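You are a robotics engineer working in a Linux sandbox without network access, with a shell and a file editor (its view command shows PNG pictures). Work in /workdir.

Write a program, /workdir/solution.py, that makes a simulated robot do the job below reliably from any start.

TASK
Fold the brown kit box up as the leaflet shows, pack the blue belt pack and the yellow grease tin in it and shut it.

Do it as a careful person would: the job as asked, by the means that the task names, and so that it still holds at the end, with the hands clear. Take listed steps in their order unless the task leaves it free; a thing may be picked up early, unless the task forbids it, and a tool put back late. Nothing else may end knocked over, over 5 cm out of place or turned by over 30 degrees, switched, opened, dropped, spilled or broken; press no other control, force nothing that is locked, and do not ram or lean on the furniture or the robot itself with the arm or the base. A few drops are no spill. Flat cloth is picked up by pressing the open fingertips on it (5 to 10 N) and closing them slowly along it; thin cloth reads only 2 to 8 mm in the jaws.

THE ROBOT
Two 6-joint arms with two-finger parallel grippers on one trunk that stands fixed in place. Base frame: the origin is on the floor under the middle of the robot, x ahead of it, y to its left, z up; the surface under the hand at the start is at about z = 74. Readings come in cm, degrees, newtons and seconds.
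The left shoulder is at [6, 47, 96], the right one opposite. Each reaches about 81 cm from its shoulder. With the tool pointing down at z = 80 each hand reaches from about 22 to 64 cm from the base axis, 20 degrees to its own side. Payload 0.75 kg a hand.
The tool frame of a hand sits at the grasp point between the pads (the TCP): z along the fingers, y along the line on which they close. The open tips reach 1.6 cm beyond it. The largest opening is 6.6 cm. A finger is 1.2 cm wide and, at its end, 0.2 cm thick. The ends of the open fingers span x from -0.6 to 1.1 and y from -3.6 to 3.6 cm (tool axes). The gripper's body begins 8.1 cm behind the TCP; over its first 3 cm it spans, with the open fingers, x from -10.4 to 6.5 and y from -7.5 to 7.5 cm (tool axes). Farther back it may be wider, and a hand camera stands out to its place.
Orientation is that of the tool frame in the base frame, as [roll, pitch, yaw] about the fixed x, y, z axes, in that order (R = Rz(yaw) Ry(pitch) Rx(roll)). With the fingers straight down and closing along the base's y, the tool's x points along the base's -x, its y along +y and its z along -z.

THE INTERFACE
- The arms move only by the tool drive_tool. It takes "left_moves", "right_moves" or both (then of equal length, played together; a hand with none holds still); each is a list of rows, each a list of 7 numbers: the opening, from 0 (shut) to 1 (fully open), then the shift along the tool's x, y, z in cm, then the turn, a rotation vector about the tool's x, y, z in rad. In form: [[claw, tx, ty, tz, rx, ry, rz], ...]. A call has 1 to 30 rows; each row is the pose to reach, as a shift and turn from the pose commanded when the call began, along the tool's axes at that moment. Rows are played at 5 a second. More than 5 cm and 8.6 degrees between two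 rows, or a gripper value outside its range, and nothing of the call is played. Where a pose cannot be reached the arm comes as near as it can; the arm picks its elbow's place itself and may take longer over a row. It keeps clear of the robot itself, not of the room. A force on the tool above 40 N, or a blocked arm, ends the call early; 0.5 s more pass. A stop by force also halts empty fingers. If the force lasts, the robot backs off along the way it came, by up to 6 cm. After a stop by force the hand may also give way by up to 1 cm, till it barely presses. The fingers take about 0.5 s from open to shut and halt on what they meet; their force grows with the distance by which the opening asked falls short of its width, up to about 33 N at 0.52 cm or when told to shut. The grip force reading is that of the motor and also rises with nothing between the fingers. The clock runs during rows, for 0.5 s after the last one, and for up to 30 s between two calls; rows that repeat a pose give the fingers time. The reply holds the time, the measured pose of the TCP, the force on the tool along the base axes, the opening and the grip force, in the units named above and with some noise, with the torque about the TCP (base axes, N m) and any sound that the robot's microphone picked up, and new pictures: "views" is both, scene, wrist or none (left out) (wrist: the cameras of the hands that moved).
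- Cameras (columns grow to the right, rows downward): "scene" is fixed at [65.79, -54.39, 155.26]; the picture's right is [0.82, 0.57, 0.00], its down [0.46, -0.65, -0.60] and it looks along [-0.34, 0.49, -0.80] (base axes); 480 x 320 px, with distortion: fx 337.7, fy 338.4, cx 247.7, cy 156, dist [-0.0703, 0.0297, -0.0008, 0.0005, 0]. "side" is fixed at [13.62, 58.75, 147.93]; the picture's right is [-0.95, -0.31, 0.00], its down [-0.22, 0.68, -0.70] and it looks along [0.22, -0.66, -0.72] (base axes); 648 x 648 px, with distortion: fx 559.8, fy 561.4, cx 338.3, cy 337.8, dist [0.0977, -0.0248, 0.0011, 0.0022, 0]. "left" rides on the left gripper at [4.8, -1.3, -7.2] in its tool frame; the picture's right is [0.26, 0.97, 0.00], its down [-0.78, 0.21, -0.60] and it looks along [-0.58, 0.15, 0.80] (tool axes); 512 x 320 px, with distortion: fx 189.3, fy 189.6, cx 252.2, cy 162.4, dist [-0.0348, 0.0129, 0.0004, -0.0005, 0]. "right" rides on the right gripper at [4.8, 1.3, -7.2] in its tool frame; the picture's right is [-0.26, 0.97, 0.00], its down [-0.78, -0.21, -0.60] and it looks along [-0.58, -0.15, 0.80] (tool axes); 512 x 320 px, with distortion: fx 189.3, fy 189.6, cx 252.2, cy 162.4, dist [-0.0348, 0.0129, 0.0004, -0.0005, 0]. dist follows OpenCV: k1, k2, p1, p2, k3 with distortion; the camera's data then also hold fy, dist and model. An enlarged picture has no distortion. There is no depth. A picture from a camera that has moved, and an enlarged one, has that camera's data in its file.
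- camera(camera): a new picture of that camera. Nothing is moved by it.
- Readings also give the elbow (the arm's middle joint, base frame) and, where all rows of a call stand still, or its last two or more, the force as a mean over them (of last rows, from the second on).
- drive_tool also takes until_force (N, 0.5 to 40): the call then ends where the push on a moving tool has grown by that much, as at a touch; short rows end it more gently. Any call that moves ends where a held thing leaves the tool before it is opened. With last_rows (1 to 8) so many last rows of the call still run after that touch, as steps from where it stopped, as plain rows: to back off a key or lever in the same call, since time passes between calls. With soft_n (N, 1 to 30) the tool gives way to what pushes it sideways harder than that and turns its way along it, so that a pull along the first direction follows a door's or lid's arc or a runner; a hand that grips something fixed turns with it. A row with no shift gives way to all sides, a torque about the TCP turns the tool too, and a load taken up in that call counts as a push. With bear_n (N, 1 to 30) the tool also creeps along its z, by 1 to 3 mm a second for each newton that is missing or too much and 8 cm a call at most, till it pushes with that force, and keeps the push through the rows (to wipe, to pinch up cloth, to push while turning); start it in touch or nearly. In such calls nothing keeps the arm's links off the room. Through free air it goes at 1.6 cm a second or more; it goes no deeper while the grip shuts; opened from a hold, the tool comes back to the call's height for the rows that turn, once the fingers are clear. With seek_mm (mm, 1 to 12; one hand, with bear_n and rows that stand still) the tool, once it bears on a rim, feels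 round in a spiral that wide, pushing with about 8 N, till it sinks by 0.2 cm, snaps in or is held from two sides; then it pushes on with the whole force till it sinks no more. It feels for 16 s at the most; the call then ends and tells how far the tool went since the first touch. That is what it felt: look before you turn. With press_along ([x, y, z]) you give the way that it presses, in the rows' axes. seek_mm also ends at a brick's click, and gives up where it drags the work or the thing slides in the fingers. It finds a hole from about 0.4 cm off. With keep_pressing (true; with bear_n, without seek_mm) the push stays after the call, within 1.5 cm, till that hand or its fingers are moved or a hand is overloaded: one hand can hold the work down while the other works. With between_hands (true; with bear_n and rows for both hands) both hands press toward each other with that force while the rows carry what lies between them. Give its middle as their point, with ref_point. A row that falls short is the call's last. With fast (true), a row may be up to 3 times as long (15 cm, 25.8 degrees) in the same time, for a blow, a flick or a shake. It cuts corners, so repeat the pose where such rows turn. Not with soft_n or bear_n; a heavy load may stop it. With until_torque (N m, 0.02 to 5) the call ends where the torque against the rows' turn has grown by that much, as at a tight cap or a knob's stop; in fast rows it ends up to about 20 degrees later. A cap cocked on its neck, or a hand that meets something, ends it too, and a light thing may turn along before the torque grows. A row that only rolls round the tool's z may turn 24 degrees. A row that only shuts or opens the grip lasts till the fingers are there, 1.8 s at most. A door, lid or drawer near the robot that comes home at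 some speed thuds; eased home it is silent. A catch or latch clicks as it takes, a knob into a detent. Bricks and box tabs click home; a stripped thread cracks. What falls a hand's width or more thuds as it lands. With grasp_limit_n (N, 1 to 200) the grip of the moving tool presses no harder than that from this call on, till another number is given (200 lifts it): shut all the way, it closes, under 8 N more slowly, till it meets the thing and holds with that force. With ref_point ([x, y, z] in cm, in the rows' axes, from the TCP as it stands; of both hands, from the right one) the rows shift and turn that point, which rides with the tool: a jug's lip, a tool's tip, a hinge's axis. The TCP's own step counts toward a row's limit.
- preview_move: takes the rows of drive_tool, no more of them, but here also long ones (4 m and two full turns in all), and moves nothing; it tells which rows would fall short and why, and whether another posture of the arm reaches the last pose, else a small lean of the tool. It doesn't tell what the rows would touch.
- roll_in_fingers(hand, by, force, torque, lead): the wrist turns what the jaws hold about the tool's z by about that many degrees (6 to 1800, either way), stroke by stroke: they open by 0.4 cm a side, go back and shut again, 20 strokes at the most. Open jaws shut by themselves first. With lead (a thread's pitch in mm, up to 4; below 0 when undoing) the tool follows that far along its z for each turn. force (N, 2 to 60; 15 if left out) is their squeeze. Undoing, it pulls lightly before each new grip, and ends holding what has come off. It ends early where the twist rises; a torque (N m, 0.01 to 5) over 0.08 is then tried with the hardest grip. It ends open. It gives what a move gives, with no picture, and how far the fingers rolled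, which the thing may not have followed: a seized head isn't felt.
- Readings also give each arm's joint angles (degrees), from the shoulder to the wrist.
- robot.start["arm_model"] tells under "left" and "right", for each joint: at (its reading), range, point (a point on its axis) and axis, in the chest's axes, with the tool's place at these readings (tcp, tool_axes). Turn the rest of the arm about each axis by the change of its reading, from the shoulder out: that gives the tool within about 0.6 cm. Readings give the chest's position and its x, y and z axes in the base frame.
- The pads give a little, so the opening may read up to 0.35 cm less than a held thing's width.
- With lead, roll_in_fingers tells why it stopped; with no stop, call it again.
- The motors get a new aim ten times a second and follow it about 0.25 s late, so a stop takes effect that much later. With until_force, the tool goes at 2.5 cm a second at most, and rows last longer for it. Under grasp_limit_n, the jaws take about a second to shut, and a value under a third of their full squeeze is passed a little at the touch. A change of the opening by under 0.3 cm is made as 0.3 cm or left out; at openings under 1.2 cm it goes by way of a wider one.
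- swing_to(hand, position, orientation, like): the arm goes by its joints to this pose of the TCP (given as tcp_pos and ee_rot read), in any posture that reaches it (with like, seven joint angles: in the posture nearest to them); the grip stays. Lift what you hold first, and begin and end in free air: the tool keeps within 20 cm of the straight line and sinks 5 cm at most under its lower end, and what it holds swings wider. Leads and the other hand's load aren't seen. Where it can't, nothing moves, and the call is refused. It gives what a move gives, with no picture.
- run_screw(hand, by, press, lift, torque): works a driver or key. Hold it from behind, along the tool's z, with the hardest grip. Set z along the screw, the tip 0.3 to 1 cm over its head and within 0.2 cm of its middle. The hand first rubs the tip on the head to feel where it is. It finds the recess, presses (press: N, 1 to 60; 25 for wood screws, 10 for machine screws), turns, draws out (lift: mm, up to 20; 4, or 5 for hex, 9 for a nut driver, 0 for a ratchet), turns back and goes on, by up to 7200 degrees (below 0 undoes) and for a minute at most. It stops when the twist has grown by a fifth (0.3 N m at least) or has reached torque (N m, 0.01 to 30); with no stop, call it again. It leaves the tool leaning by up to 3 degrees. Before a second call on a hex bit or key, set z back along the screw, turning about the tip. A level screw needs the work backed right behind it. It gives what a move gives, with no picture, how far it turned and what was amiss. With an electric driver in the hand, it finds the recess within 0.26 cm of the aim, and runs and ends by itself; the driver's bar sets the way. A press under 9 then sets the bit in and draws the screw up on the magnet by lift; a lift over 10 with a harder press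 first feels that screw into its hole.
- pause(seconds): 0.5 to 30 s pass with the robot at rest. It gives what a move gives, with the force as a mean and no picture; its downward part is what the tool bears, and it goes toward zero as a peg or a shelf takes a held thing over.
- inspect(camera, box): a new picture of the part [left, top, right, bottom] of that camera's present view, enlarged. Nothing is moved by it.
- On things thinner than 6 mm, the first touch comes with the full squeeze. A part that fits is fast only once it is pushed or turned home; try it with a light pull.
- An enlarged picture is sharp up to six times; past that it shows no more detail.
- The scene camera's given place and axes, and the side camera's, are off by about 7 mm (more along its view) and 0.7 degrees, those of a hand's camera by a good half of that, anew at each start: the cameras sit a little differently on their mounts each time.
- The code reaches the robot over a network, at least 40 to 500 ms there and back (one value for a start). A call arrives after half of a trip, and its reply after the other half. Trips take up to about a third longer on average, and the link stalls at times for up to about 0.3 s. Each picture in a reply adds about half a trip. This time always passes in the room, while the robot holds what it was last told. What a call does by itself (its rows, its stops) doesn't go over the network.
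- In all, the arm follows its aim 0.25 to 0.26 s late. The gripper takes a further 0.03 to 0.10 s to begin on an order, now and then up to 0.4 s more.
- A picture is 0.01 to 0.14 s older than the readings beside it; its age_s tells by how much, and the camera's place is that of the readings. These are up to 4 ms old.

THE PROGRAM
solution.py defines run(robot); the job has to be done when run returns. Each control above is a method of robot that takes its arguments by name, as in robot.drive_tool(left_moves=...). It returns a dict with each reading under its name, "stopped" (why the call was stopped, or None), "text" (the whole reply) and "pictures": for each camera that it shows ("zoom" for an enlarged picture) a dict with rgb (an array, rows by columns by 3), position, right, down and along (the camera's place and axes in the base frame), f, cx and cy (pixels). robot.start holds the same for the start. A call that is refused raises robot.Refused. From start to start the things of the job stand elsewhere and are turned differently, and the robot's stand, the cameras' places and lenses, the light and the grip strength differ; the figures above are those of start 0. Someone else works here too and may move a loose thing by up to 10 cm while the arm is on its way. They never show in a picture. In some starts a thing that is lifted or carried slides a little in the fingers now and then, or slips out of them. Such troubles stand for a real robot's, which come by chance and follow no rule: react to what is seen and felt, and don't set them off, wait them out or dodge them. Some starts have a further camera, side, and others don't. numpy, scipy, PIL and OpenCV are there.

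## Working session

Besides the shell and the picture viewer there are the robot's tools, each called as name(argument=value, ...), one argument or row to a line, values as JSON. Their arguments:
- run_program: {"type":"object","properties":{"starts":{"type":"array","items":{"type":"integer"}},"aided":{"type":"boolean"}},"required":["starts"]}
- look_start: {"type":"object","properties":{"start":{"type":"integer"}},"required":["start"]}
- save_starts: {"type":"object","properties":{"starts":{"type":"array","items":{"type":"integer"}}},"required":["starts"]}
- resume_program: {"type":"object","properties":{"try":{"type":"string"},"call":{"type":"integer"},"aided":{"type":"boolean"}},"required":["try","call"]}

Start 0 reads:
time: 0.0
left_tcp_pos: [33.83, 10.0, 97.94]
left_ee_rot: [178.9, -0.8, 179.8]
left_force: [0.5, -0.4, 0.7]
left_ft_torque: [-0.02, -0.01, -0.03]
left_gripper_width: 6.59
left_grip_force: 0.1
left_joint angles: [53.1, 22.5, 0.0, 74.2, 0.0, 84.6, 52.8]
left_elbow: [16.2, 33.4, 121.39]
right_tcp_pos: [35.57, -21.94, 105.22]
right_ee_rot: [-179.2, -0.9, -179.8]
right_force: [0.7, 0.3, 0.5]
right_ft_torque: [0.0, -0.04, -0.02]
right_gripper_width: 6.59
right_grip_force: 0.0
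right_joint angles: [40.3, 6.3, 0.0, 83.7, 0.0, 91.3, 40.0]
right_elbow: [13.01, -41.11, 125.19]
chest position: [0.01, -0.0, 96.0]
chest axes: [[1.0, -0.0002, 0.0], [0.0002, 1.0, 0.0], [0.0, 0.0, 1.0]]
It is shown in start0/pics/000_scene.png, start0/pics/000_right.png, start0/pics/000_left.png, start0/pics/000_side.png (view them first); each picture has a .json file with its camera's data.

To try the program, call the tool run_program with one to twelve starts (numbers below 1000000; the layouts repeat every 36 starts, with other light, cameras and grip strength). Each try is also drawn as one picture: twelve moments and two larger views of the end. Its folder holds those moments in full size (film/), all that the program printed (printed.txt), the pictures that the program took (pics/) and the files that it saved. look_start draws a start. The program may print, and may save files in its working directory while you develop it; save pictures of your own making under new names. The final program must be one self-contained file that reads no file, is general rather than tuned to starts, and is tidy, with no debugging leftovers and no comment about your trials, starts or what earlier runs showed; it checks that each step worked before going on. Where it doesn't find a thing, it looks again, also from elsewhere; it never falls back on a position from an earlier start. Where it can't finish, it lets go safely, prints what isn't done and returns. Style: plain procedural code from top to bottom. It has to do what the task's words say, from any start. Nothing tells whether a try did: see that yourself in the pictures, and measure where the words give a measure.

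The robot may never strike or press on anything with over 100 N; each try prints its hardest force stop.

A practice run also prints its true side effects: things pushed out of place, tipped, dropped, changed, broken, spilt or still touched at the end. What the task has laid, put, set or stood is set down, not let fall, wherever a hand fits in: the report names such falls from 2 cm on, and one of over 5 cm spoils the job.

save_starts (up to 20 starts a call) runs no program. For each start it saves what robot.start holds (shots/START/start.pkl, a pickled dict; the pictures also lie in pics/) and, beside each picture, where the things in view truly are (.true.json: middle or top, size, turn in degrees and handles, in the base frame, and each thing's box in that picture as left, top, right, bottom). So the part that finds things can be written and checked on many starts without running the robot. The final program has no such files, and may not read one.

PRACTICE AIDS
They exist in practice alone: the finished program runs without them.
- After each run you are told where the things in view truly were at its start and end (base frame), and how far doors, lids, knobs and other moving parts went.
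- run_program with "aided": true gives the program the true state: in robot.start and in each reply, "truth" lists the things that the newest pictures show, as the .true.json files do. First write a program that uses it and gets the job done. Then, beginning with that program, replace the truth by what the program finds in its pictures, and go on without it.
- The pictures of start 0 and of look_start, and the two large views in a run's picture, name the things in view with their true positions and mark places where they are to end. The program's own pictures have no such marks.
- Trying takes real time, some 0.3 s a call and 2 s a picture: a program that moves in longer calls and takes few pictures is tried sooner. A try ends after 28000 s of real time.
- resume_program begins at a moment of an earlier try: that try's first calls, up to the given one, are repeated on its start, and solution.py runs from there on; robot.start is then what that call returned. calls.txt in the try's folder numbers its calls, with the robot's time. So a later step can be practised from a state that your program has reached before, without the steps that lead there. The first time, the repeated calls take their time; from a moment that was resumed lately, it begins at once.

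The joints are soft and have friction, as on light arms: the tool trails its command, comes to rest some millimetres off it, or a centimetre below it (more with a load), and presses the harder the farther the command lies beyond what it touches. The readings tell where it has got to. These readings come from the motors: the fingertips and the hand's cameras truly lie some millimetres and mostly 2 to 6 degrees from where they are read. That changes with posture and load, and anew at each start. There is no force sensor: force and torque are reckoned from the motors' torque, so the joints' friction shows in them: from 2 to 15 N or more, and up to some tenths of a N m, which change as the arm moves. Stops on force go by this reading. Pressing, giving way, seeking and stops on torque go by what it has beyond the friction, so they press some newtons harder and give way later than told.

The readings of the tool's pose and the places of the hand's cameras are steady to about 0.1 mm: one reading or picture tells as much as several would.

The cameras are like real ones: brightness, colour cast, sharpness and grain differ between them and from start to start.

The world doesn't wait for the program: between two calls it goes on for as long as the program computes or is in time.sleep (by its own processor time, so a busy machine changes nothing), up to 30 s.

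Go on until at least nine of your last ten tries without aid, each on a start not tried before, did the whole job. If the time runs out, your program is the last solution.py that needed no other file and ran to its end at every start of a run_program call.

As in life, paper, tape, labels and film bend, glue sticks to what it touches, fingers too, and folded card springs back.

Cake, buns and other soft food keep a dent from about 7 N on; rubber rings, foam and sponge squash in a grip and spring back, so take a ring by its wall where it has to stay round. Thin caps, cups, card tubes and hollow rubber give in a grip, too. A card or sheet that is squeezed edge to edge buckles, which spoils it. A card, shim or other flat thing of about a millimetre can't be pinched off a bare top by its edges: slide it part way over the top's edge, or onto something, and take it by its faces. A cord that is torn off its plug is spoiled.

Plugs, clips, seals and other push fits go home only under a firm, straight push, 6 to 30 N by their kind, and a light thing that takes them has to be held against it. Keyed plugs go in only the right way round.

```bash
cd /workdir; ls -laR . | head -60; nproc; free -g; python3 -V
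```

```text
.:
total 16
drwxr-xr-x  4 agent agent 4096 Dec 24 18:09 .
drwxr-xr-x 22 root  root  4096 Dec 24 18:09 ..
drwxr-xr-x  2 agent agent 4096 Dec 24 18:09 pics
drwxr-xr-x  3 agent agent 4096 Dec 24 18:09 start0

./pics:
total 8
drwxr-xr-x 2 agent agent 4096 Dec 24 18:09 .
drwxr-xr-x 4 agent agent 4096 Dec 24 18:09 ..

./start0:
total 12
drwxr-xr-x 3 agent agent 4096 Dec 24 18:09 .
drwxr-xr-x 4 agent agent 4096 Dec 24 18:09 ..
drwxr-xr-x 2 agent agent 4096 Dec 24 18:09 pics

./start0/pics:
total 1236
drwxr-xr-x 2 agent agent   4096 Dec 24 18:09 .
drwxr-xr-x 3 agent agent   4096 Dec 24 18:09 ..
-rw-r--r-- 1 agent agent    271 Jan  1  1970 000_left.json
-rw-r--r-- 1 agent agent 260324 Jan  1  1970 000_left.png
-rw-r--r-- 1 agent agent    278 Jan  1  1970 000_right.json
-rw-r--r-- 1 agent agent 215731 Jan  1  1970 000_right.png
-rw-r--r-- 1 agent agent    275 Jan  1  1970 000_scene.json
-rw-r--r-- 1 agent agent 238015 Jan  1  1970 000_scene.png
-rw-r--r-- 1 agent agent    274 Jan  1  1970 000_side.json
-rw-r--r-- 1 agent agent 517011 Jan  1  1970 000_side.png
2
               total        used        free      shared  buff/cache   available
Mem:               3           0           3           0           0           3
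Swap:              0           0           0
Python 3.13.15
```

View /workdir/start0/pics/000_scene.png

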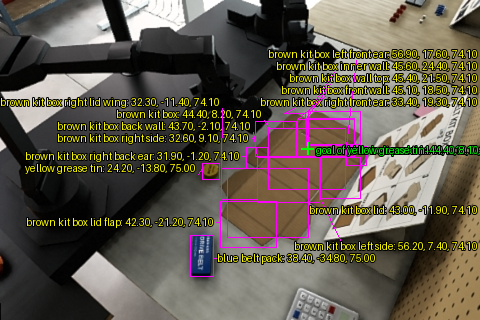

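View /workdir/start0/pics/000_side.png

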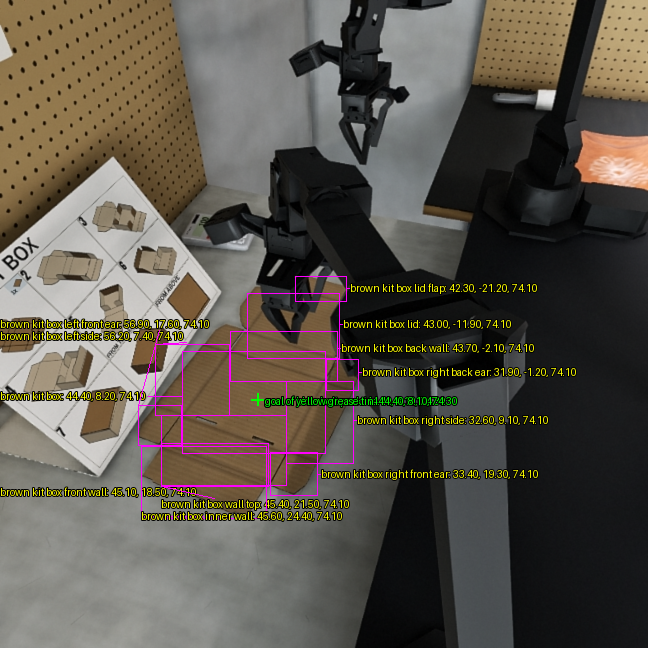

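View /workdir/start0/pics/000_left.png

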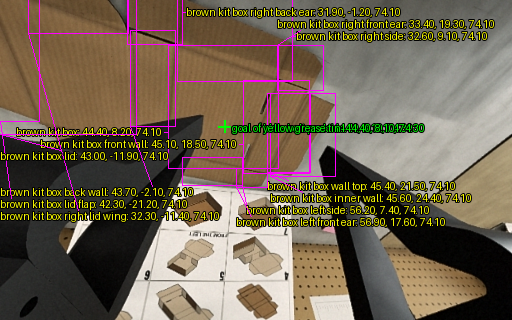

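View /workdir/start0/pics/000_right.png

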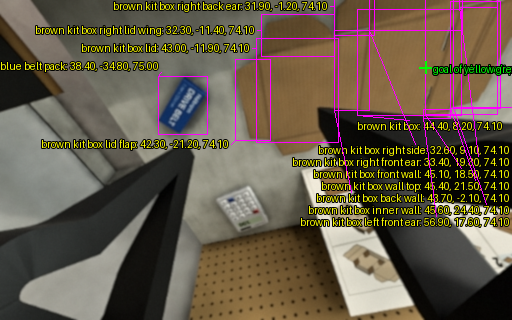

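save_starts(
  starts=[0,1,2,3,4,5,6,7,8,9,10,11,12,13,14,15,16,17,18,19],
)

```text
shots/0: start.pkl, pics/000_scene.true.json, pics/000_right.true.json, pics/000_left.true.json, pics/000_side.true.json
shots/1: start.pkl, pics/000_scene.true.json, pics/000_right.true.json, pics/000_left.true.json, pics/000_side.true.json
shots/2: start.pkl, pics/000_scene.true.json, pics/000_right.true.json, pics/000_left.true.json, pics/000_side.true.json
shots/3: start.pkl, pics/000_scene.true.json, pics/000_right.true.json, pics/000_left.true.json, pics/000_side.true.json
shots/4: start.pkl, pics/000_scene.true.json, pics/000_right.true.json, pics/000_left.true.json, pics/000_side.true.json
shots/5: start.pkl, pics/000_scene.true.json, pics/000_right.true.json, pics/000_left.true.json, pics/000_side.true.json
shots/6: start.pkl, pics/000_scene.true.json, pics/000_right.true.json, pics/000_left.true.json, pics/000_side.true.json
shots/7: start.pkl, pics/000_scene.true.json, pics/000_right.true.json, pics/000_left.true.json, pics/000_side.true.json
shots/8: start.pkl, pics/000_scene.true.json, pics/000_right.true.json, pics/000_left.true.json, pics/000_side.true.json
shots/9: start.pkl, pics/000_scene.true.json, pics/000_right.true.json, pics/000_left.true.json, pics/000_side.true.json
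shots/10: start.pkl, pics/000_scene.true.json, pics/000_right.true.json, pics/000_left.true.json, pics/000_side.true.json
shots/11: start.pkl, pics/000_scene.true.json, pics/000_right.true.json, pics/000_left.true.json, pics/000_side.true.json
shots/12: start.pkl, pics/000_scene.true.json, pics/000_right.true.json, pics/000_left.true.json, pics/000_side.true.json
shots/13: start.pkl, pics/000_scene.true.json, pics/000_right.true.json, pics/000_left.true.json, pics/000_side.true.json
shots/14: start.pkl, pics/000_scene.true.json, pics/000_right.true.json, pics/000_left.true.json, pics/000_side.true.json
shots/15: start.pkl, pics/000_scene.true.json, pics/000_right.true.json, pics/000_left.true.json, pics/000_side.true.json
shots/16: start.pkl, pics/000_scene.true.json, pics/000_right.true.json, pics/000_left.true.json, pics/000_side.true.json
shots/17: start.pkl, pics/000_scene.true.json, pics/000_right.true.json, pics/000_left.true.json, pics/000_side.true.json
shots/18: start.pkl, pics/000_scene.true.json, pics/000_right.true.json, pics/000_left.true.json, pics/000_side.true.json
shots/19: start.pkl, pics/000_scene.true.json, pics/000_right.true.json, pics/000_left.true.json, pics/000_side.true.json
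```

```bash
cd /workdir; cat start0/pics/*.json; ls -R shots | head -40; pip list 2>/dev/null
```

```text
{"position": [29.08, 8.56, 105.19], "right": [-0.2521, 0.9674, 0.021], "down": [0.784, 0.1915, 0.5906], "along": [0.5674, 0.1653, -0.8067], "f": 189.3, "cx": 252.2, "cy": 162.4, "fy": 189.6, "dist": [-0.0348, 0.0129, 0.0004, -0.0005, 0], "model": "radial", "age_s": 0.04}{"position": [30.89, -20.61, 112.59], "right": [0.2519, 0.9676, -0.0171], "down": [0.7853, -0.1941, 0.5879], "along": [0.5654, -0.1616, -0.8088], "f": 189.3, "cx": 252.2, "cy": 162.4, "fy": 189.6, "dist": [-0.0348, 0.0129, 0.0004, -0.0005, 0], "model": "radial", "age_s": 0.037}{"position": [65.79, -54.39, 155.26], "right": [0.8183, 0.5749, 0.0], "down": [0.4599, -0.6547, -0.5999], "along": [-0.3449, 0.4909, -0.8001], "f": 337.7, "cx": 247.7, "cy": 156.0, "fy": 338.4, "dist": [-0.0703, 0.0297, -0.0008, 0.0005, 0], "model": "radial", "age_s": 0.035}{"position": [13.62, 58.75, 147.93], "right": [-0.9507, -0.3102, 0.0], "down": [-0.2221, 0.6806, -0.6981], "along": [0.2166, -0.6637, -0.716], "f": 559.8, "cx": 338.3, "cy": 337.8, "fy": 561.4, "dist": [0.0977, -0.0248, 0.0011, 0.0022, 0], "model": "radial", "age_s": 0.015}shots:
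0
1
10
11
12
13
14
15
16
17
18
19
2
3
4
5
6
7
8
9

shots/0:
pics
start.pkl

shots/0/pics:
000_left.json
000_left.png
000_left.true.json
000_right.json
000_right.png
000_right.true.json
000_scene.json
000_scene.png
000_scene.true.json
000_side.json
000_side.png
000_side.true.json
```

```bash
cd /workdir; cat shots/0/pics/000_scene.true.json | python3 -m json.tool --compact | fold -w 200; python3 -c "
import pickle
d=pickle.load(open('shots/0/start.pkl','rb'))
for k,v in d.items():
    if k=='pictures':
        for kk,vv in v.items(): print(kk,{a:(b if a!='rgb' else b.shape) for a,b in vv.items()})
    else: print(k,repr(v))
"; python3 -c "
import numpy, scipy, cv2, PIL; print(numpy.__version__, scipy.__version__, cv2.__version__, PIL.__version__)
import importlib
for m in ['matplotlib','mujoco','skimage','sklearn','numba']:
    try: importlib.import_module(m); print(m,'ok')
    except Exception as e: print(m,'no')
"
```

```text
{"time_s":0.0,"things":[{"name":"brown kit box","centre":[44.4,8.2,74.1],"size":[18.3,15.3,0.3],"yaw":176.0,"tilt":0,"foot_top_z":[74.0,74.3],"box":[268,128,345,189]},{"name":"blue belt pack","centre"
:[38.4,-34.8,75.0],"size":[10.0,4.8,2.0],"yaw":-54.0,"tilt":0,"foot_top_z":[74.0,76.0],"box":[190,235,213,276]},{"name":"brown kit box inside","top":[44.4,8.1,74.3],"size":[15.6,11.6],"yaw":176.0},{"n
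ame":"yellow grease tin","centre":[24.2,-13.8,75.0],"size":[4.7,4.7,2.0],"yaw":-62.0,"tilt":0,"foot_top_z":[74.0,76.0],"box":[202,163,219,179]},{"name":"brown kit box right side","centre":[32.6,9.1,74
.1],"moves":"turns","axis":[0.07,1.0,0.0],"pivot":[35.3,8.9,74.1],"now":-0.0,"shut_open":[90.0,0.0],"box":[255,121,296,156]},{"name":"brown kit box right front ear","centre":[33.4,19.3,74.1],"handles"
:[[33.9,21.5,74.1]],"moves":"turns","axis":[1.0,-0.07,0.0],"pivot":[33.1,16.4,74.1],"now":-0.0,"shut_open":[90.0,0.0],"box":[283,113,305,128]},{"name":"brown kit box right back ear","centre":[31.9,-1.
2,74.1],"handles":[[32.2,-3.5,74.1]],"moves":"turns","axis":[-1.0,0.07,0.0],"pivot":[32.0,1.8,74.1],"now":0.0,"shut_open":[90.0,0.0],"box":[246,147,267,168]},{"name":"brown kit box front wall","centre
":[45.1,18.5,74.1],"moves":"turns","axis":[1.0,-0.07,0.0],"pivot":[45.0,15.9,74.1],"now":-0.0,"shut_open":[90.0,0.0],"box":[297,119,354,156]},{"name":"brown kit box wall top","centre":[45.4,21.5,74.1]
,"moves":"turns","axis":[1.0,-0.07,0.0],"pivot":[45.3,21.1,74.1],"now":-0.0,"shut_open":[90.0,0.0],"box":[306,118,354,145]},{"name":"brown kit box back wall","centre":[43.7,-2.1,74.1],"moves":"turns",
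"axis":[-1.0,0.07,0.0],"pivot":[43.9,0.6,74.1],"now":-0.0,"shut_open":[90.0,0.0],"box":[257,157,319,202]},{"name":"brown kit box inner wall","centre":[45.6,24.4,74.1],"handles":[[45.7,26.2,74.1]],"mov
es":"turns","axis":[1.0,-0.07,0.0],"pivot":[45.4,21.8,74.1],"now":-0.0,"shut_open":[90.0,0.0],"box":[308,111,360,144]},{"name":"brown kit box lid flap","centre":[42.3,-21.2,74.1],"handles":[[42.2,-22.
7,74.1]],"moves":"turns","axis":[-1.0,0.07,0.0],"pivot":[42.5,-19.0,74.1],"now":0.0,"shut_open":[90.0,0.0],"box":[220,201,276,247]},{"name":"brown kit box left side","centre":[56.2,7.4,74.1],"moves":"
turns","axis":[-0.07,-1.0,0.0],"pivot":[53.5,7.6,74.1],"now":-0.0,"shut_open":[90.0,0.0],"box":[320,157,360,198]},{"name":"brown kit box right lid wing","centre":[32.3,-11.4,74.1],"handles":[[30.5,-12
.6,74.1]],"moves":"turns","axis":[0.07,1.0,0.0],"pivot":[34.3,-11.2,74.1],"now":0.0,"shut_open":[90.0,0.0],"box":[221,168,257,199]},{"name":"brown kit box left front ear","centre":[56.9,17.6,74.1],"ha
ndles":[[56.0,19.9,74.1]],"moves":"turns","axis":[1.0,-0.07,0.0],"pivot":[56.8,14.7,74.1],"now":-0.0,"shut_open":[90.0,0.0],"box":[346,146,366,165]},{"name":"brown kit box lid","centre":[43.0,-11.9,74
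.1],"moves":"turns","axis":[-1.0,0.07,0.0],"pivot":[43.5,-4.7,74.1],"now":0.0,"shut_open":[90.0,0.0],"box":[227,168,308,237]}]}
stopped None
text 'time: 0.0\nleft_tcp_pos: [33.83, 10.0, 97.94]\nleft_ee_rot: [178.9, -0.8, 179.8]\nleft_force: [0.5, -0.4, 0.7]\nleft_ft_torque: [-0.02, -0.01, -0.03]\nleft_gripper_width: 6.59\nleft_grip_force: 0.1\nleft_joint angles: [53.1, 22.5, 0.0, 74.2, 0.0, 84.6, 52.8]\nleft_elbow: [16.2, 33.4, 121.39]\nright_tcp_pos: [35.57, -21.94, 105.22]\nright_ee_rot: [-179.2, -0.9, -179.8]\nright_force: [0.7, 0.3, 0.5]\nright_ft_torque: [0.0, -0.04, -0.02]\nright_gripper_width: 6.59\nright_grip_force: 0.0\nright_joint angles: [40.3, 6.3, 0.0, 83.7, 0.0, 91.3, 40.0]\nright_elbow: [13.01, -41.11, 125.19]\nchest position: [0.01, -0.0, 96.0]\nchest axes: [[1.0, -0.0002, 0.0], [0.0002, 1.0, 0.0], [0.0, 0.0, 1.0]]'
time 0.0
left_tcp_pos [33.83, 10.0, 97.94]
left_ee_rot [178.9, -0.8, 179.8]
left_force [0.5, -0.4, 0.7]
left_ft_torque [-0.02, -0.01, -0.03]
left_gripper_width 6.59
left_grip_force 0.1
left_joint angles [53.1, 22.5, 0.0, 74.2, 0.0, 84.6, 52.8]
left_elbow [16.2, 33.4, 121.39]
right_tcp_pos [35.57, -21.94, 105.22]
right_ee_rot [-179.2, -0.9, -179.8]
right_force [0.7, 0.3, 0.5]
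right_ft_torque [0.0, -0.04, -0.02]
right_gripper_width 6.59
right_grip_force 0.0
right_joint angles [40.3, 6.3, 0.0, 83.7, 0.0, 91.3, 40.0]
right_elbow [13.01, -41.11, 125.19]
chest position [0.01, -0.0, 96.0]
chest axes [[1.0, -0.0002, 0.0], [0.0002, 1.0, 0.0], [0.0, 0.0, 1.0]]
scene {'position': array([ 65.79, -54.39, 155.26]), 'right': array([0.8183, 0.5749, 0.    ]), 'down': array([ 0.4599, -0.6547, -0.5999]), 'along': array([-0.3449,  0.4909, -0.8001]), 'f': 337.7, 'cx': 247.7, 'cy': 156.0, 'fy': 338.4, 'dist': array([-0.0703,  0.0297, -0.0008,  0.0005,  0.    ]), 'model': 'radial', 'age_s': 0.035, 'rgb': (320, 480, 3)}
right {'position': array([ 30.89, -20.61, 112.59]), 'right': array([ 0.2519,  0.9676, -0.0171]), 'down': array([ 0.7853, -0.1941,  0.5879]), 'along': array([ 0.5654, -0.1616, -0.8088]), 'f': 189.3, 'cx': 252.2, 'cy': 162.4, 'fy': 189.6, 'dist': array([-0.0348,  0.0129,  0.0004, -0.0005,  0.    ]), 'model': 'radial', 'age_s': 0.037, 'rgb': (320, 512, 3)}
left {'position': array([ 29.08,   8.56, 105.19]), 'right': array([-0.2521,  0.9674,  0.021 ]), 'down': array([0.784 , 0.1915, 0.5906]), 'along': array([ 0.5674,  0.1653, -0.8067]), 'f': 189.3, 'cx': 252.2, 'cy': 162.4, 'fy': 189.6, 'dist': array([-0.0348,  0.0129,  0.0004, -0.0005,  0.    ]), 'model': 'radial', 'age_s': 0.04, 'rgb': (320, 512, 3)}
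side {'position': array([ 13.62,  58.75, 147.93]), 'right': array([-0.9507, -0.3102,  0.    ]), 'down': array([-0.2221,  0.6806, -0.6981]), 'along': array([ 0.2166, -0.6637, -0.716 ]), 'f': 559.8, 'cx': 338.3, 'cy': 337.8, 'fy': 561.4, 'dist': array([ 0.0977, -0.0248,  0.0011,  0.0022,  0.    ]), 'model': 'radial', 'age_s': 0.015, 'rgb': (648, 648, 3)}
arm_model {'left': {'at': [53.06, 22.5, 0.0, 74.25, 0.01, 84.58, 52.78], 'range': [[-175.0, 175.0], [-104.0, 70.0], [0.0, 0.0], [2.0, 178.0], [-175.0, 175.0], [-105.0, 126.0], [-175.0, 175.0]], 'point': [[6.0, 47.0, -4.8], [6.0, 47.0, 0.0], [6.0, 47.0, 0.0], [16.21, 33.43, 25.44], [28.14, 17.55, 23.09], [34.11, 9.62, 21.91], [33.96, 9.81, 11.44]], 'axis': [[0.0, 0.0, -1.0], [0.7992, 0.601, 0.0], [0.0, 0.0, 0.0], [0.7992, 0.601, 0.0], [-0.5968, 0.7937, 0.1175], [0.7992, 0.601, -0.0002], [0.0141, -0.0184, 0.9997]], 'slides': [False, False, False, False, False, False, False], 'tcp': [33.84, 9.98, 1.94], 'tool_axes': [[-0.9999, 0.0039, 0.0134], [0.0041, 0.9998, 0.0183], [-0.0133, 0.0184, -0.9997]]}, 'right': {'at': [40.3, 6.26, 0.0, 83.69, 0.0, 91.26, 40.03], 'range': [[-175.0, 175.0], [-104.0, 70.0], [0.0, 0.0], [2.0, 178.0], [-175.0, 175.0], [-105.0, 126.0], [-175.0, 175.0]], 'point': [[6.0, -47.0, -4.81], [6.0, -47.0, 0.0], [6.0, -47.0, 0.0], [13.01, -41.06, 29.17], [28.26, -28.12, 29.19], [35.89, -21.65, 29.2], [35.72, -21.8, 18.73]], 'axis': [[0.0, 0.0, 1.0], [-0.6467, 0.7627, 0.0], [0.0, 0.0, 0.0], [-0.6467, 0.7627, 0.0], [0.7627, 0.6467, 0.001], [-0.6467, 0.7627, -0.0001], [-0.016, -0.0136, -0.9998]], 'slides': [False, False, False, False, False, False, False], 'tcp': [35.58, -21.93, 9.23], 'tool_axes': [[-0.9999, -0.0037, 0.0152], [-0.0039, 0.9999, -0.0136], [-0.0152, -0.0136, -0.9998]]}}
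2.3.5 1.16.1 4.12.0 12.3.0
matplotlib no
mujoco ok
skimage no
sklearn no
numba no
```

View /workdir/shots/0/pics/000_side.png

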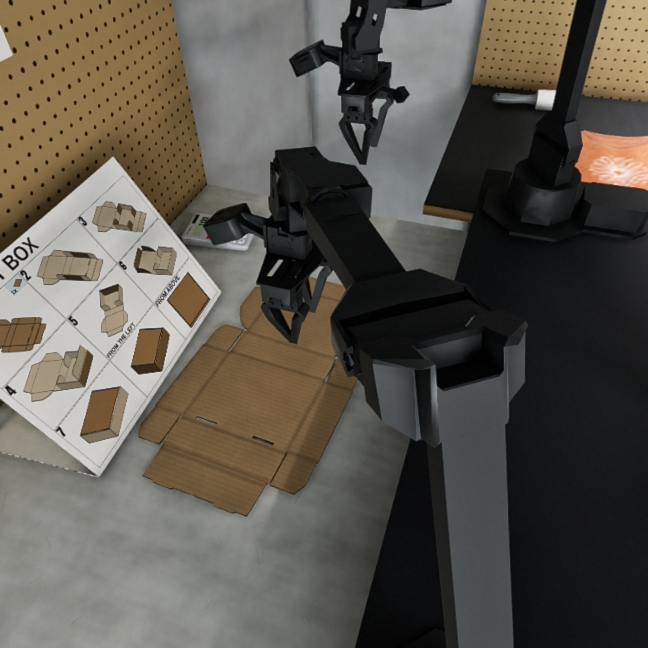

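save_starts(
  starts=[20,21,22,23,24,25,26,27,28,29,30,31,32,33,34,35],
)

```text
shots/20: start.pkl, pics/000_scene.true.json, pics/000_right.true.json, pics/000_left.true.json, pics/000_side.true.json
shots/21: start.pkl, pics/000_scene.true.json, pics/000_right.true.json, pics/000_left.true.json, pics/000_side.true.json
shots/22: start.pkl, pics/000_scene.true.json, pics/000_right.true.json, pics/000_left.true.json, pics/000_side.true.json
shots/23: start.pkl, pics/000_scene.true.json, pics/000_right.true.json, pics/000_left.true.json, pics/000_side.true.json
shots/24: start.pkl, pics/000_scene.true.json, pics/000_right.true.json, pics/000_left.true.json, pics/000_side.true.json
shots/25: start.pkl, pics/000_scene.true.json, pics/000_right.true.json, pics/000_left.true.json, pics/000_side.true.json
shots/26: start.pkl, pics/000_scene.true.json, pics/000_right.true.json, pics/000_left.true.json, pics/000_side.true.json
shots/27: start.pkl, pics/000_scene.true.json, pics/000_right.true.json, pics/000_left.true.json, pics/000_side.true.json
shots/28: start.pkl, pics/000_scene.true.json, pics/000_right.true.json, pics/000_left.true.json, pics/000_side.true.json
shots/29: start.pkl, pics/000_scene.true.json, pics/000_right.true.json, pics/000_left.true.json, pics/000_side.true.json
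shots/30: start.pkl, pics/000_scene.true.json, pics/000_right.true.json, pics/000_left.true.json, pics/000_side.true.json
shots/31: start.pkl, pics/000_scene.true.json, pics/000_right.true.json, pics/000_left.true.json, pics/000_side.true.json
shots/32: start.pkl, pics/000_scene.true.json, pics/000_right.true.json, pics/000_left.true.json, pics/000_side.true.json
shots/33: start.pkl, pics/000_scene.true.json, pics/000_right.true.json, pics/000_left.true.json, pics/000_side.true.json
shots/34: start.pkl, pics/000_scene.true.json, pics/000_right.true.json, pics/000_left.true.json, pics/000_side.true.json
shots/35: start.pkl, pics/000_scene.true.json, pics/000_right.true.json, pics/000_left.true.json, pics/000_side.true.json
```

```bash
cd /workdir; mkdir -p dev; cat > dev/summ.py <<'E'
import json,glob,pickle,sys,os
import numpy as np, cv2
def truth(s):
    T={}
    for f in glob.glob(f'shots/{s}/pics/*.true.json'):
        for t in json.load(open(f))['things']: T[t['name']]=t
    return T
if __name__=='__main__':
  for s in range(36):
    if not os.path.exists(f'shots/{s}'): continue
    T=truth(s); d=pickle.load(open(f'shots/{s}/start.pkl','rb'))
    o=f'{s:2d} '
    for n in ['brown kit box','blue belt pack','yellow grease tin']:
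        t=T.get(n); o+= f"{t['centre']} {t['size']} {t['yaw']} | " if t else 'none | '
    print(o, list(d['pictures']), [n for n in T if not n.startswith(('brown','blue','yellow'))])
E
sleep 5; python3 dev/summ.py
```

```text
 0 [44.4, 8.2, 74.1] [18.3, 15.3, 0.3] 176.0 | [38.4, -34.8, 75.0] [10.0, 4.8, 2.0] -54.0 | [24.2, -13.8, 75.0] [4.7, 4.7, 2.0] -62.0 |  ['scene', 'right', 'left', 'side'] []
 1 [39.8, 12.0, 74.1] [18.3, 15.3, 0.3] 7.0 | [23.9, -25.6, 75.0] [10.0, 4.8, 2.0] 13.0 | [43.2, -13.0, 75.0] [4.7, 4.7, 2.0] -49.0 |  ['scene', 'right', 'left', 'side'] []
 2 [26.0, 0.8, 74.1] [18.3, 15.3, 0.3] 20.0 | [38.1, -39.3, 75.0] [10.0, 4.8, 2.0] -76.0 | [33.4, -27.2, 75.0] [4.7, 4.7, 2.0] 11.0 |  ['scene', 'right', 'left', 'side'] ['calculator']
 3 [39.1, 1.7, 74.1] [18.3, 15.3, 0.3] 22.0 | [39.9, -28.1, 75.0] [10.0, 4.8, 2.0] -62.0 | [59.2, -22.9, 75.0] [4.7, 4.7, 2.0] 170.0 |  ['scene', 'right', 'left', 'side'] []
 4 [36.3, 4.1, 74.1] [18.3, 15.3, 0.3] -33.0 | [29.4, -39.8, 75.0] [10.0, 4.8, 2.0] -84.0 | [50.6, -37.5, 75.0] [4.7, 4.7, 2.0] -98.0 |  ['scene', 'right', 'left', 'side'] []
 5 [32.2, -1.6, 74.1] [18.3, 15.3, 0.3] -26.0 | [29.7, -28.6, 75.0] [10.0, 4.8, 2.0] 138.0 | [43.1, -32.1, 75.0] [4.7, 4.7, 2.0] 33.0 |  ['scene', 'right', 'left', 'side'] []
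 6 [39.1, 18.6, 74.1] [18.3, 15.3, 0.3] 6.0 | [31.9, -28.1, 75.0] [10.0, 4.8, 2.0] 122.0 | [45.1, -15.0, 75.0] [4.7, 4.7, 2.0] 48.0 |  ['scene', 'right', 'left', 'side'] []
 7 [35.5, 13.8, 74.1] [18.3, 15.3, 0.3] -154.0 | [31.6, -36.7, 75.0] [10.0, 4.8, 2.0] -64.0 | [40.2, -25.7, 75.0] [4.7, 4.7, 2.0] -74.0 |  ['scene', 'right', 'left', 'side'] []
 8 [42.3, 4.6, 74.1] [18.3, 15.3, 0.3] 9.0 | [31.3, -27.8, 75.0] [10.0, 4.8, 2.0] -57.0 | [44.2, -32.5, 75.0] [4.7, 4.7, 2.0] -87.0 |  ['scene', 'right', 'left', 'side'] []
 9 [35.9, 12.3, 74.1] [18.3, 15.3, 0.3] 47.0 | [51.9, -17.9, 75.0] [10.0, 4.8, 2.0] 48.0 | [59.2, -9.0, 75.0] [4.7, 4.7, 2.0] 153.0 |  ['scene', 'right', 'left', 'side'] []
10 [38.6, 17.4, 74.1] [18.3, 15.3, 0.3] -6.0 | [40.3, -25.4, 75.0] [10.0, 4.8, 2.0] -156.0 | [37.3, -9.1, 75.0] [4.7, 4.7, 2.0] 170.0 |  ['scene', 'right', 'left', 'side'] []
11 [28.1, 11.2, 74.1] [18.3, 15.3, 0.3] 14.0 | [51.6, -0.9, 75.0] [10.0, 4.8, 2.0] -88.0 | [54.1, 21.7, 75.0] [4.7, 4.7, 2.0] -114.0 |  ['scene', 'right', 'left', 'side'] ['leaflet']
12 [33.9, 6.6, 74.1] [18.3, 15.3, 0.3] -30.0 | [44.7, -22.5, 75.0] [10.0, 4.8, 2.0] -167.0 | [23.1, -31.5, 75.0] [4.7, 4.7, 2.0] 97.0 |  ['scene', 'right', 'left', 'side'] []
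13 [34.2, 7.4, 74.1] [18.3, 15.3, 0.3] 34.0 | [26.3, -26.6, 75.0] [10.0, 4.8, 2.0] -145.0 | [45.3, -15.8, 75.0] [4.7, 4.7, 2.0] -74.0 |  ['scene', 'right', 'left', 'side'] []
14 [37.6, 9.8, 74.1] [18.3, 15.3, 0.3] -19.0 | [41.8, -18.4, 75.0] [10.0, 4.8, 2.0] 74.0 | [26.6, -21.6, 75.0] [4.7, 4.7, 2.0] 164.0 |  ['scene', 'right', 'left', 'side'] []
15 [43.2, 4.9, 74.1] [18.3, 15.3, 0.3] -3.0 | [52.7, -20.1, 75.0] [10.0, 4.8, 2.0] -176.0 | [50.7, -30.9, 75.0] [4.7, 4.7, 2.0] -117.0 |  ['scene', 'right', 'left', 'side'] []
16 [44.9, 4.2, 74.1] [18.3, 15.3, 0.3] -4.0 | [34.8, -30.3, 75.0] [10.0, 4.8, 2.0] -5.0 | [51.9, -39.9, 75.0] [4.7, 4.7, 2.0] -64.0 |  ['scene', 'right', 'left', 'side'] []
17 [32.6, 4.0, 74.1] [18.3, 15.3, 0.3] 17.0 | [42.5, -27.1, 75.0] [10.0, 4.8, 2.0] 36.0 | [25.8, -24.6, 75.0] [4.7, 4.7, 2.0] 34.0 |  ['scene', 'right', 'left', 'side'] ['calculator']
18 [33.6, 12.9, 74.1] [18.3, 15.3, 0.3] 31.0 | [56.6, -14.5, 75.0] [10.0, 4.8, 2.0] 172.0 | [58.0, 6.9, 75.0] [4.7, 4.7, 2.0] -154.0 |  ['scene', 'right', 'left', 'side'] ['leaflet']
19 [37.8, 4.9, 74.1] [18.3, 15.3, 0.3] -9.0 | [33.6, -28.1, 75.0] [10.0, 4.8, 2.0] 93.0 | [45.0, -22.9, 75.0] [4.7, 4.7, 2.0] -48.0 |  ['scene', 'right', 'left', 'side'] ['leaflet']
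20 [40.8, 4.3, 74.1] [18.3, 15.3, 0.3] -29.0 | [38.6, -22.1, 75.0] [10.0, 4.8, 2.0] -156.0 | [50.8, -35.7, 75.0] [4.7, 4.7, 2.0] 73.0 |  ['scene', 'right', 'left', 'side'] []
21 [44.0, -1.0, 74.1] [18.3, 15.3, 0.3] 17.0 | [26.8, -40.3, 75.0] [10.0, 4.8, 2.0] 162.0 | [37.9, -25.3, 75.0] [4.7, 4.7, 2.0] 99.0 |  ['scene', 'right', 'left', 'side'] []
22 [32.1, 0.4, 74.1] [18.3, 15.3, 0.3] -10.0 | [28.0, -29.4, 75.0] [10.0, 4.8, 2.0] 70.0 | [52.3, -18.4, 75.0] [4.7, 4.7, 2.0] 13.0 |  ['scene', 'right', 'left', 'side'] []
23 [36.5, 3.2, 74.1] [18.3, 15.3, 0.3] 11.0 | [40.3, -35.9, 75.0] [10.0, 4.8, 2.0] 58.0 | [55.9, -21.4, 75.0] [4.7, 4.7, 2.0] -32.0 |  ['scene', 'right', 'left', 'side'] []
24 [36.1, 1.1, 74.1] [18.3, 15.3, 0.3] -33.0 | [42.5, -27.4, 75.0] [10.0, 4.8, 2.0] -16.0 | [26.3, -27.2, 75.0] [4.7, 4.7, 2.0] -48.0 |  ['scene', 'right', 'left', 'side'] []
25 [39.1, 0.1, 74.1] [18.3, 15.3, 0.3] 5.0 | [40.2, -23.3, 75.0] [10.0, 4.8, 2.0] -13.0 | [42.7, -32.7, 75.0] [4.7, 4.7, 2.0] 32.0 |  ['scene', 'right', 'left', 'side'] []
26 [43.1, 9.0, 74.1] [18.3, 15.3, 0.3] -33.0 | [61.0, -28.3, 75.0] [10.0, 4.8, 2.0] -174.0 | [58.7, -8.8, 75.0] [4.7, 4.7, 2.0] 162.0 |  ['scene', 'right', 'left', 'side'] []
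27 [31.3, 17.6, 74.1] [18.3, 15.3, 0.3] 56.0 | [54.1, -18.8, 75.0] [10.0, 4.8, 2.0] -51.0 | [50.7, -5.8, 75.0] [4.7, 4.7, 2.0] -143.0 |  ['scene', 'right', 'left', 'side'] []
28 [39.4, 16.9, 74.1] [18.3, 15.3, 0.3] -175.0 | [39.7, -25.0, 75.0] [10.0, 4.8, 2.0] 94.0 | [47.9, -22.4, 75.0] [4.7, 4.7, 2.0] -57.0 |  ['scene', 'right', 'left', 'side'] []
29 [35.3, 11.1, 74.1] [18.3, 15.3, 0.3] 45.0 | [34.9, -20.7, 75.0] [10.0, 4.8, 2.0] -135.0 | [29.0, -33.2, 75.0] [4.7, 4.7, 2.0] 97.0 |  ['scene', 'right', 'left', 'side'] []
30 [43.8, 2.5, 74.1] [18.3, 15.3, 0.3] -1.0 | [48.7, -26.1, 75.0] [10.0, 4.8, 2.0] -175.0 | [23.3, -26.2, 75.0] [4.7, 4.7, 2.0] 32.0 |  ['scene', 'right', 'left', 'side'] []
31 [40.7, -1.3, 74.1] [18.3, 15.3, 0.3] -21.0 | [45.2, -30.8, 75.0] [10.0, 4.8, 2.0] 81.0 | [55.7, -16.7, 75.0] [4.7, 4.7, 2.0] 0.0 |  ['scene', 'right', 'left', 'side'] []
32 [34.8, 1.3, 74.1] [18.3, 15.3, 0.3] 15.0 | [35.4, -36.8, 75.0] [10.0, 4.8, 2.0] 112.0 | [40.2, -22.2, 75.0] [4.7, 4.7, 2.0] 121.0 |  ['scene', 'right', 'left', 'side'] []
33 [44.4, 13.8, 74.1] [18.3, 15.3, 0.3] 6.0 | [49.1, -22.9, 75.0] [10.0, 4.8, 2.0] 117.0 | [61.5, -8.6, 75.0] [4.7, 4.7, 2.0] -140.0 |  ['scene', 'right', 'left', 'side'] []
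34 [45.9, 2.6, 74.1] [18.3, 15.3, 0.3] 0.0 | [34.1, -30.1, 75.0] [10.0, 4.8, 2.0] -52.0 | [47.3, -26.0, 75.0] [4.7, 4.7, 2.0] 177.0 |  ['scene', 'right', 'left', 'side'] []
35 [40.9, 0.8, 74.1] [18.3, 15.3, 0.3] 10.0 | [34.5, -34.8, 75.0] [10.0, 4.8, 2.0] -49.0 | [22.1, -21.3, 75.0] [4.7, 4.7, 2.0] 154.0 |  ['scene', 'right', 'left', 'side'] []
```

```bash
cd /workdir; cat > dev/sheet.py <<'E'
import cv2,numpy as np,sys
cam=sys.argv[1]; a,b=int(sys.argv[2]),int(sys.argv[3]); W=int(sys.argv[4]); n=int(sys.argv[5])
ims=[]
for s in range(a,b):
    im=cv2.imread(f'shots/{s}/pics/000_{cam}.png'); im=cv2.resize(im,(W,int(W*im.shape[0]/im.shape[1])),interpolation=cv2.INTER_AREA)
    cv2.putText(im,str(s),(5,20),0,0.7,(0,255,255),2); ims.append(im)
while len(ims)%n: ims.append(ims[0]*0)
cv2.imwrite(sys.argv[6],np.vstack([np.hstack(ims[i:i+n]) for i in range(0,len(ims),n)]))
E
mkdir -p v; python3 dev/sheet.py scene 0 16 480 4 v/a.png;python3 dev/sheet.py scene 16 36 480 4 v/b.png; python3 dev/sheet.py side 0 12 480 4 v/c.png
```

```text
(no output)
```

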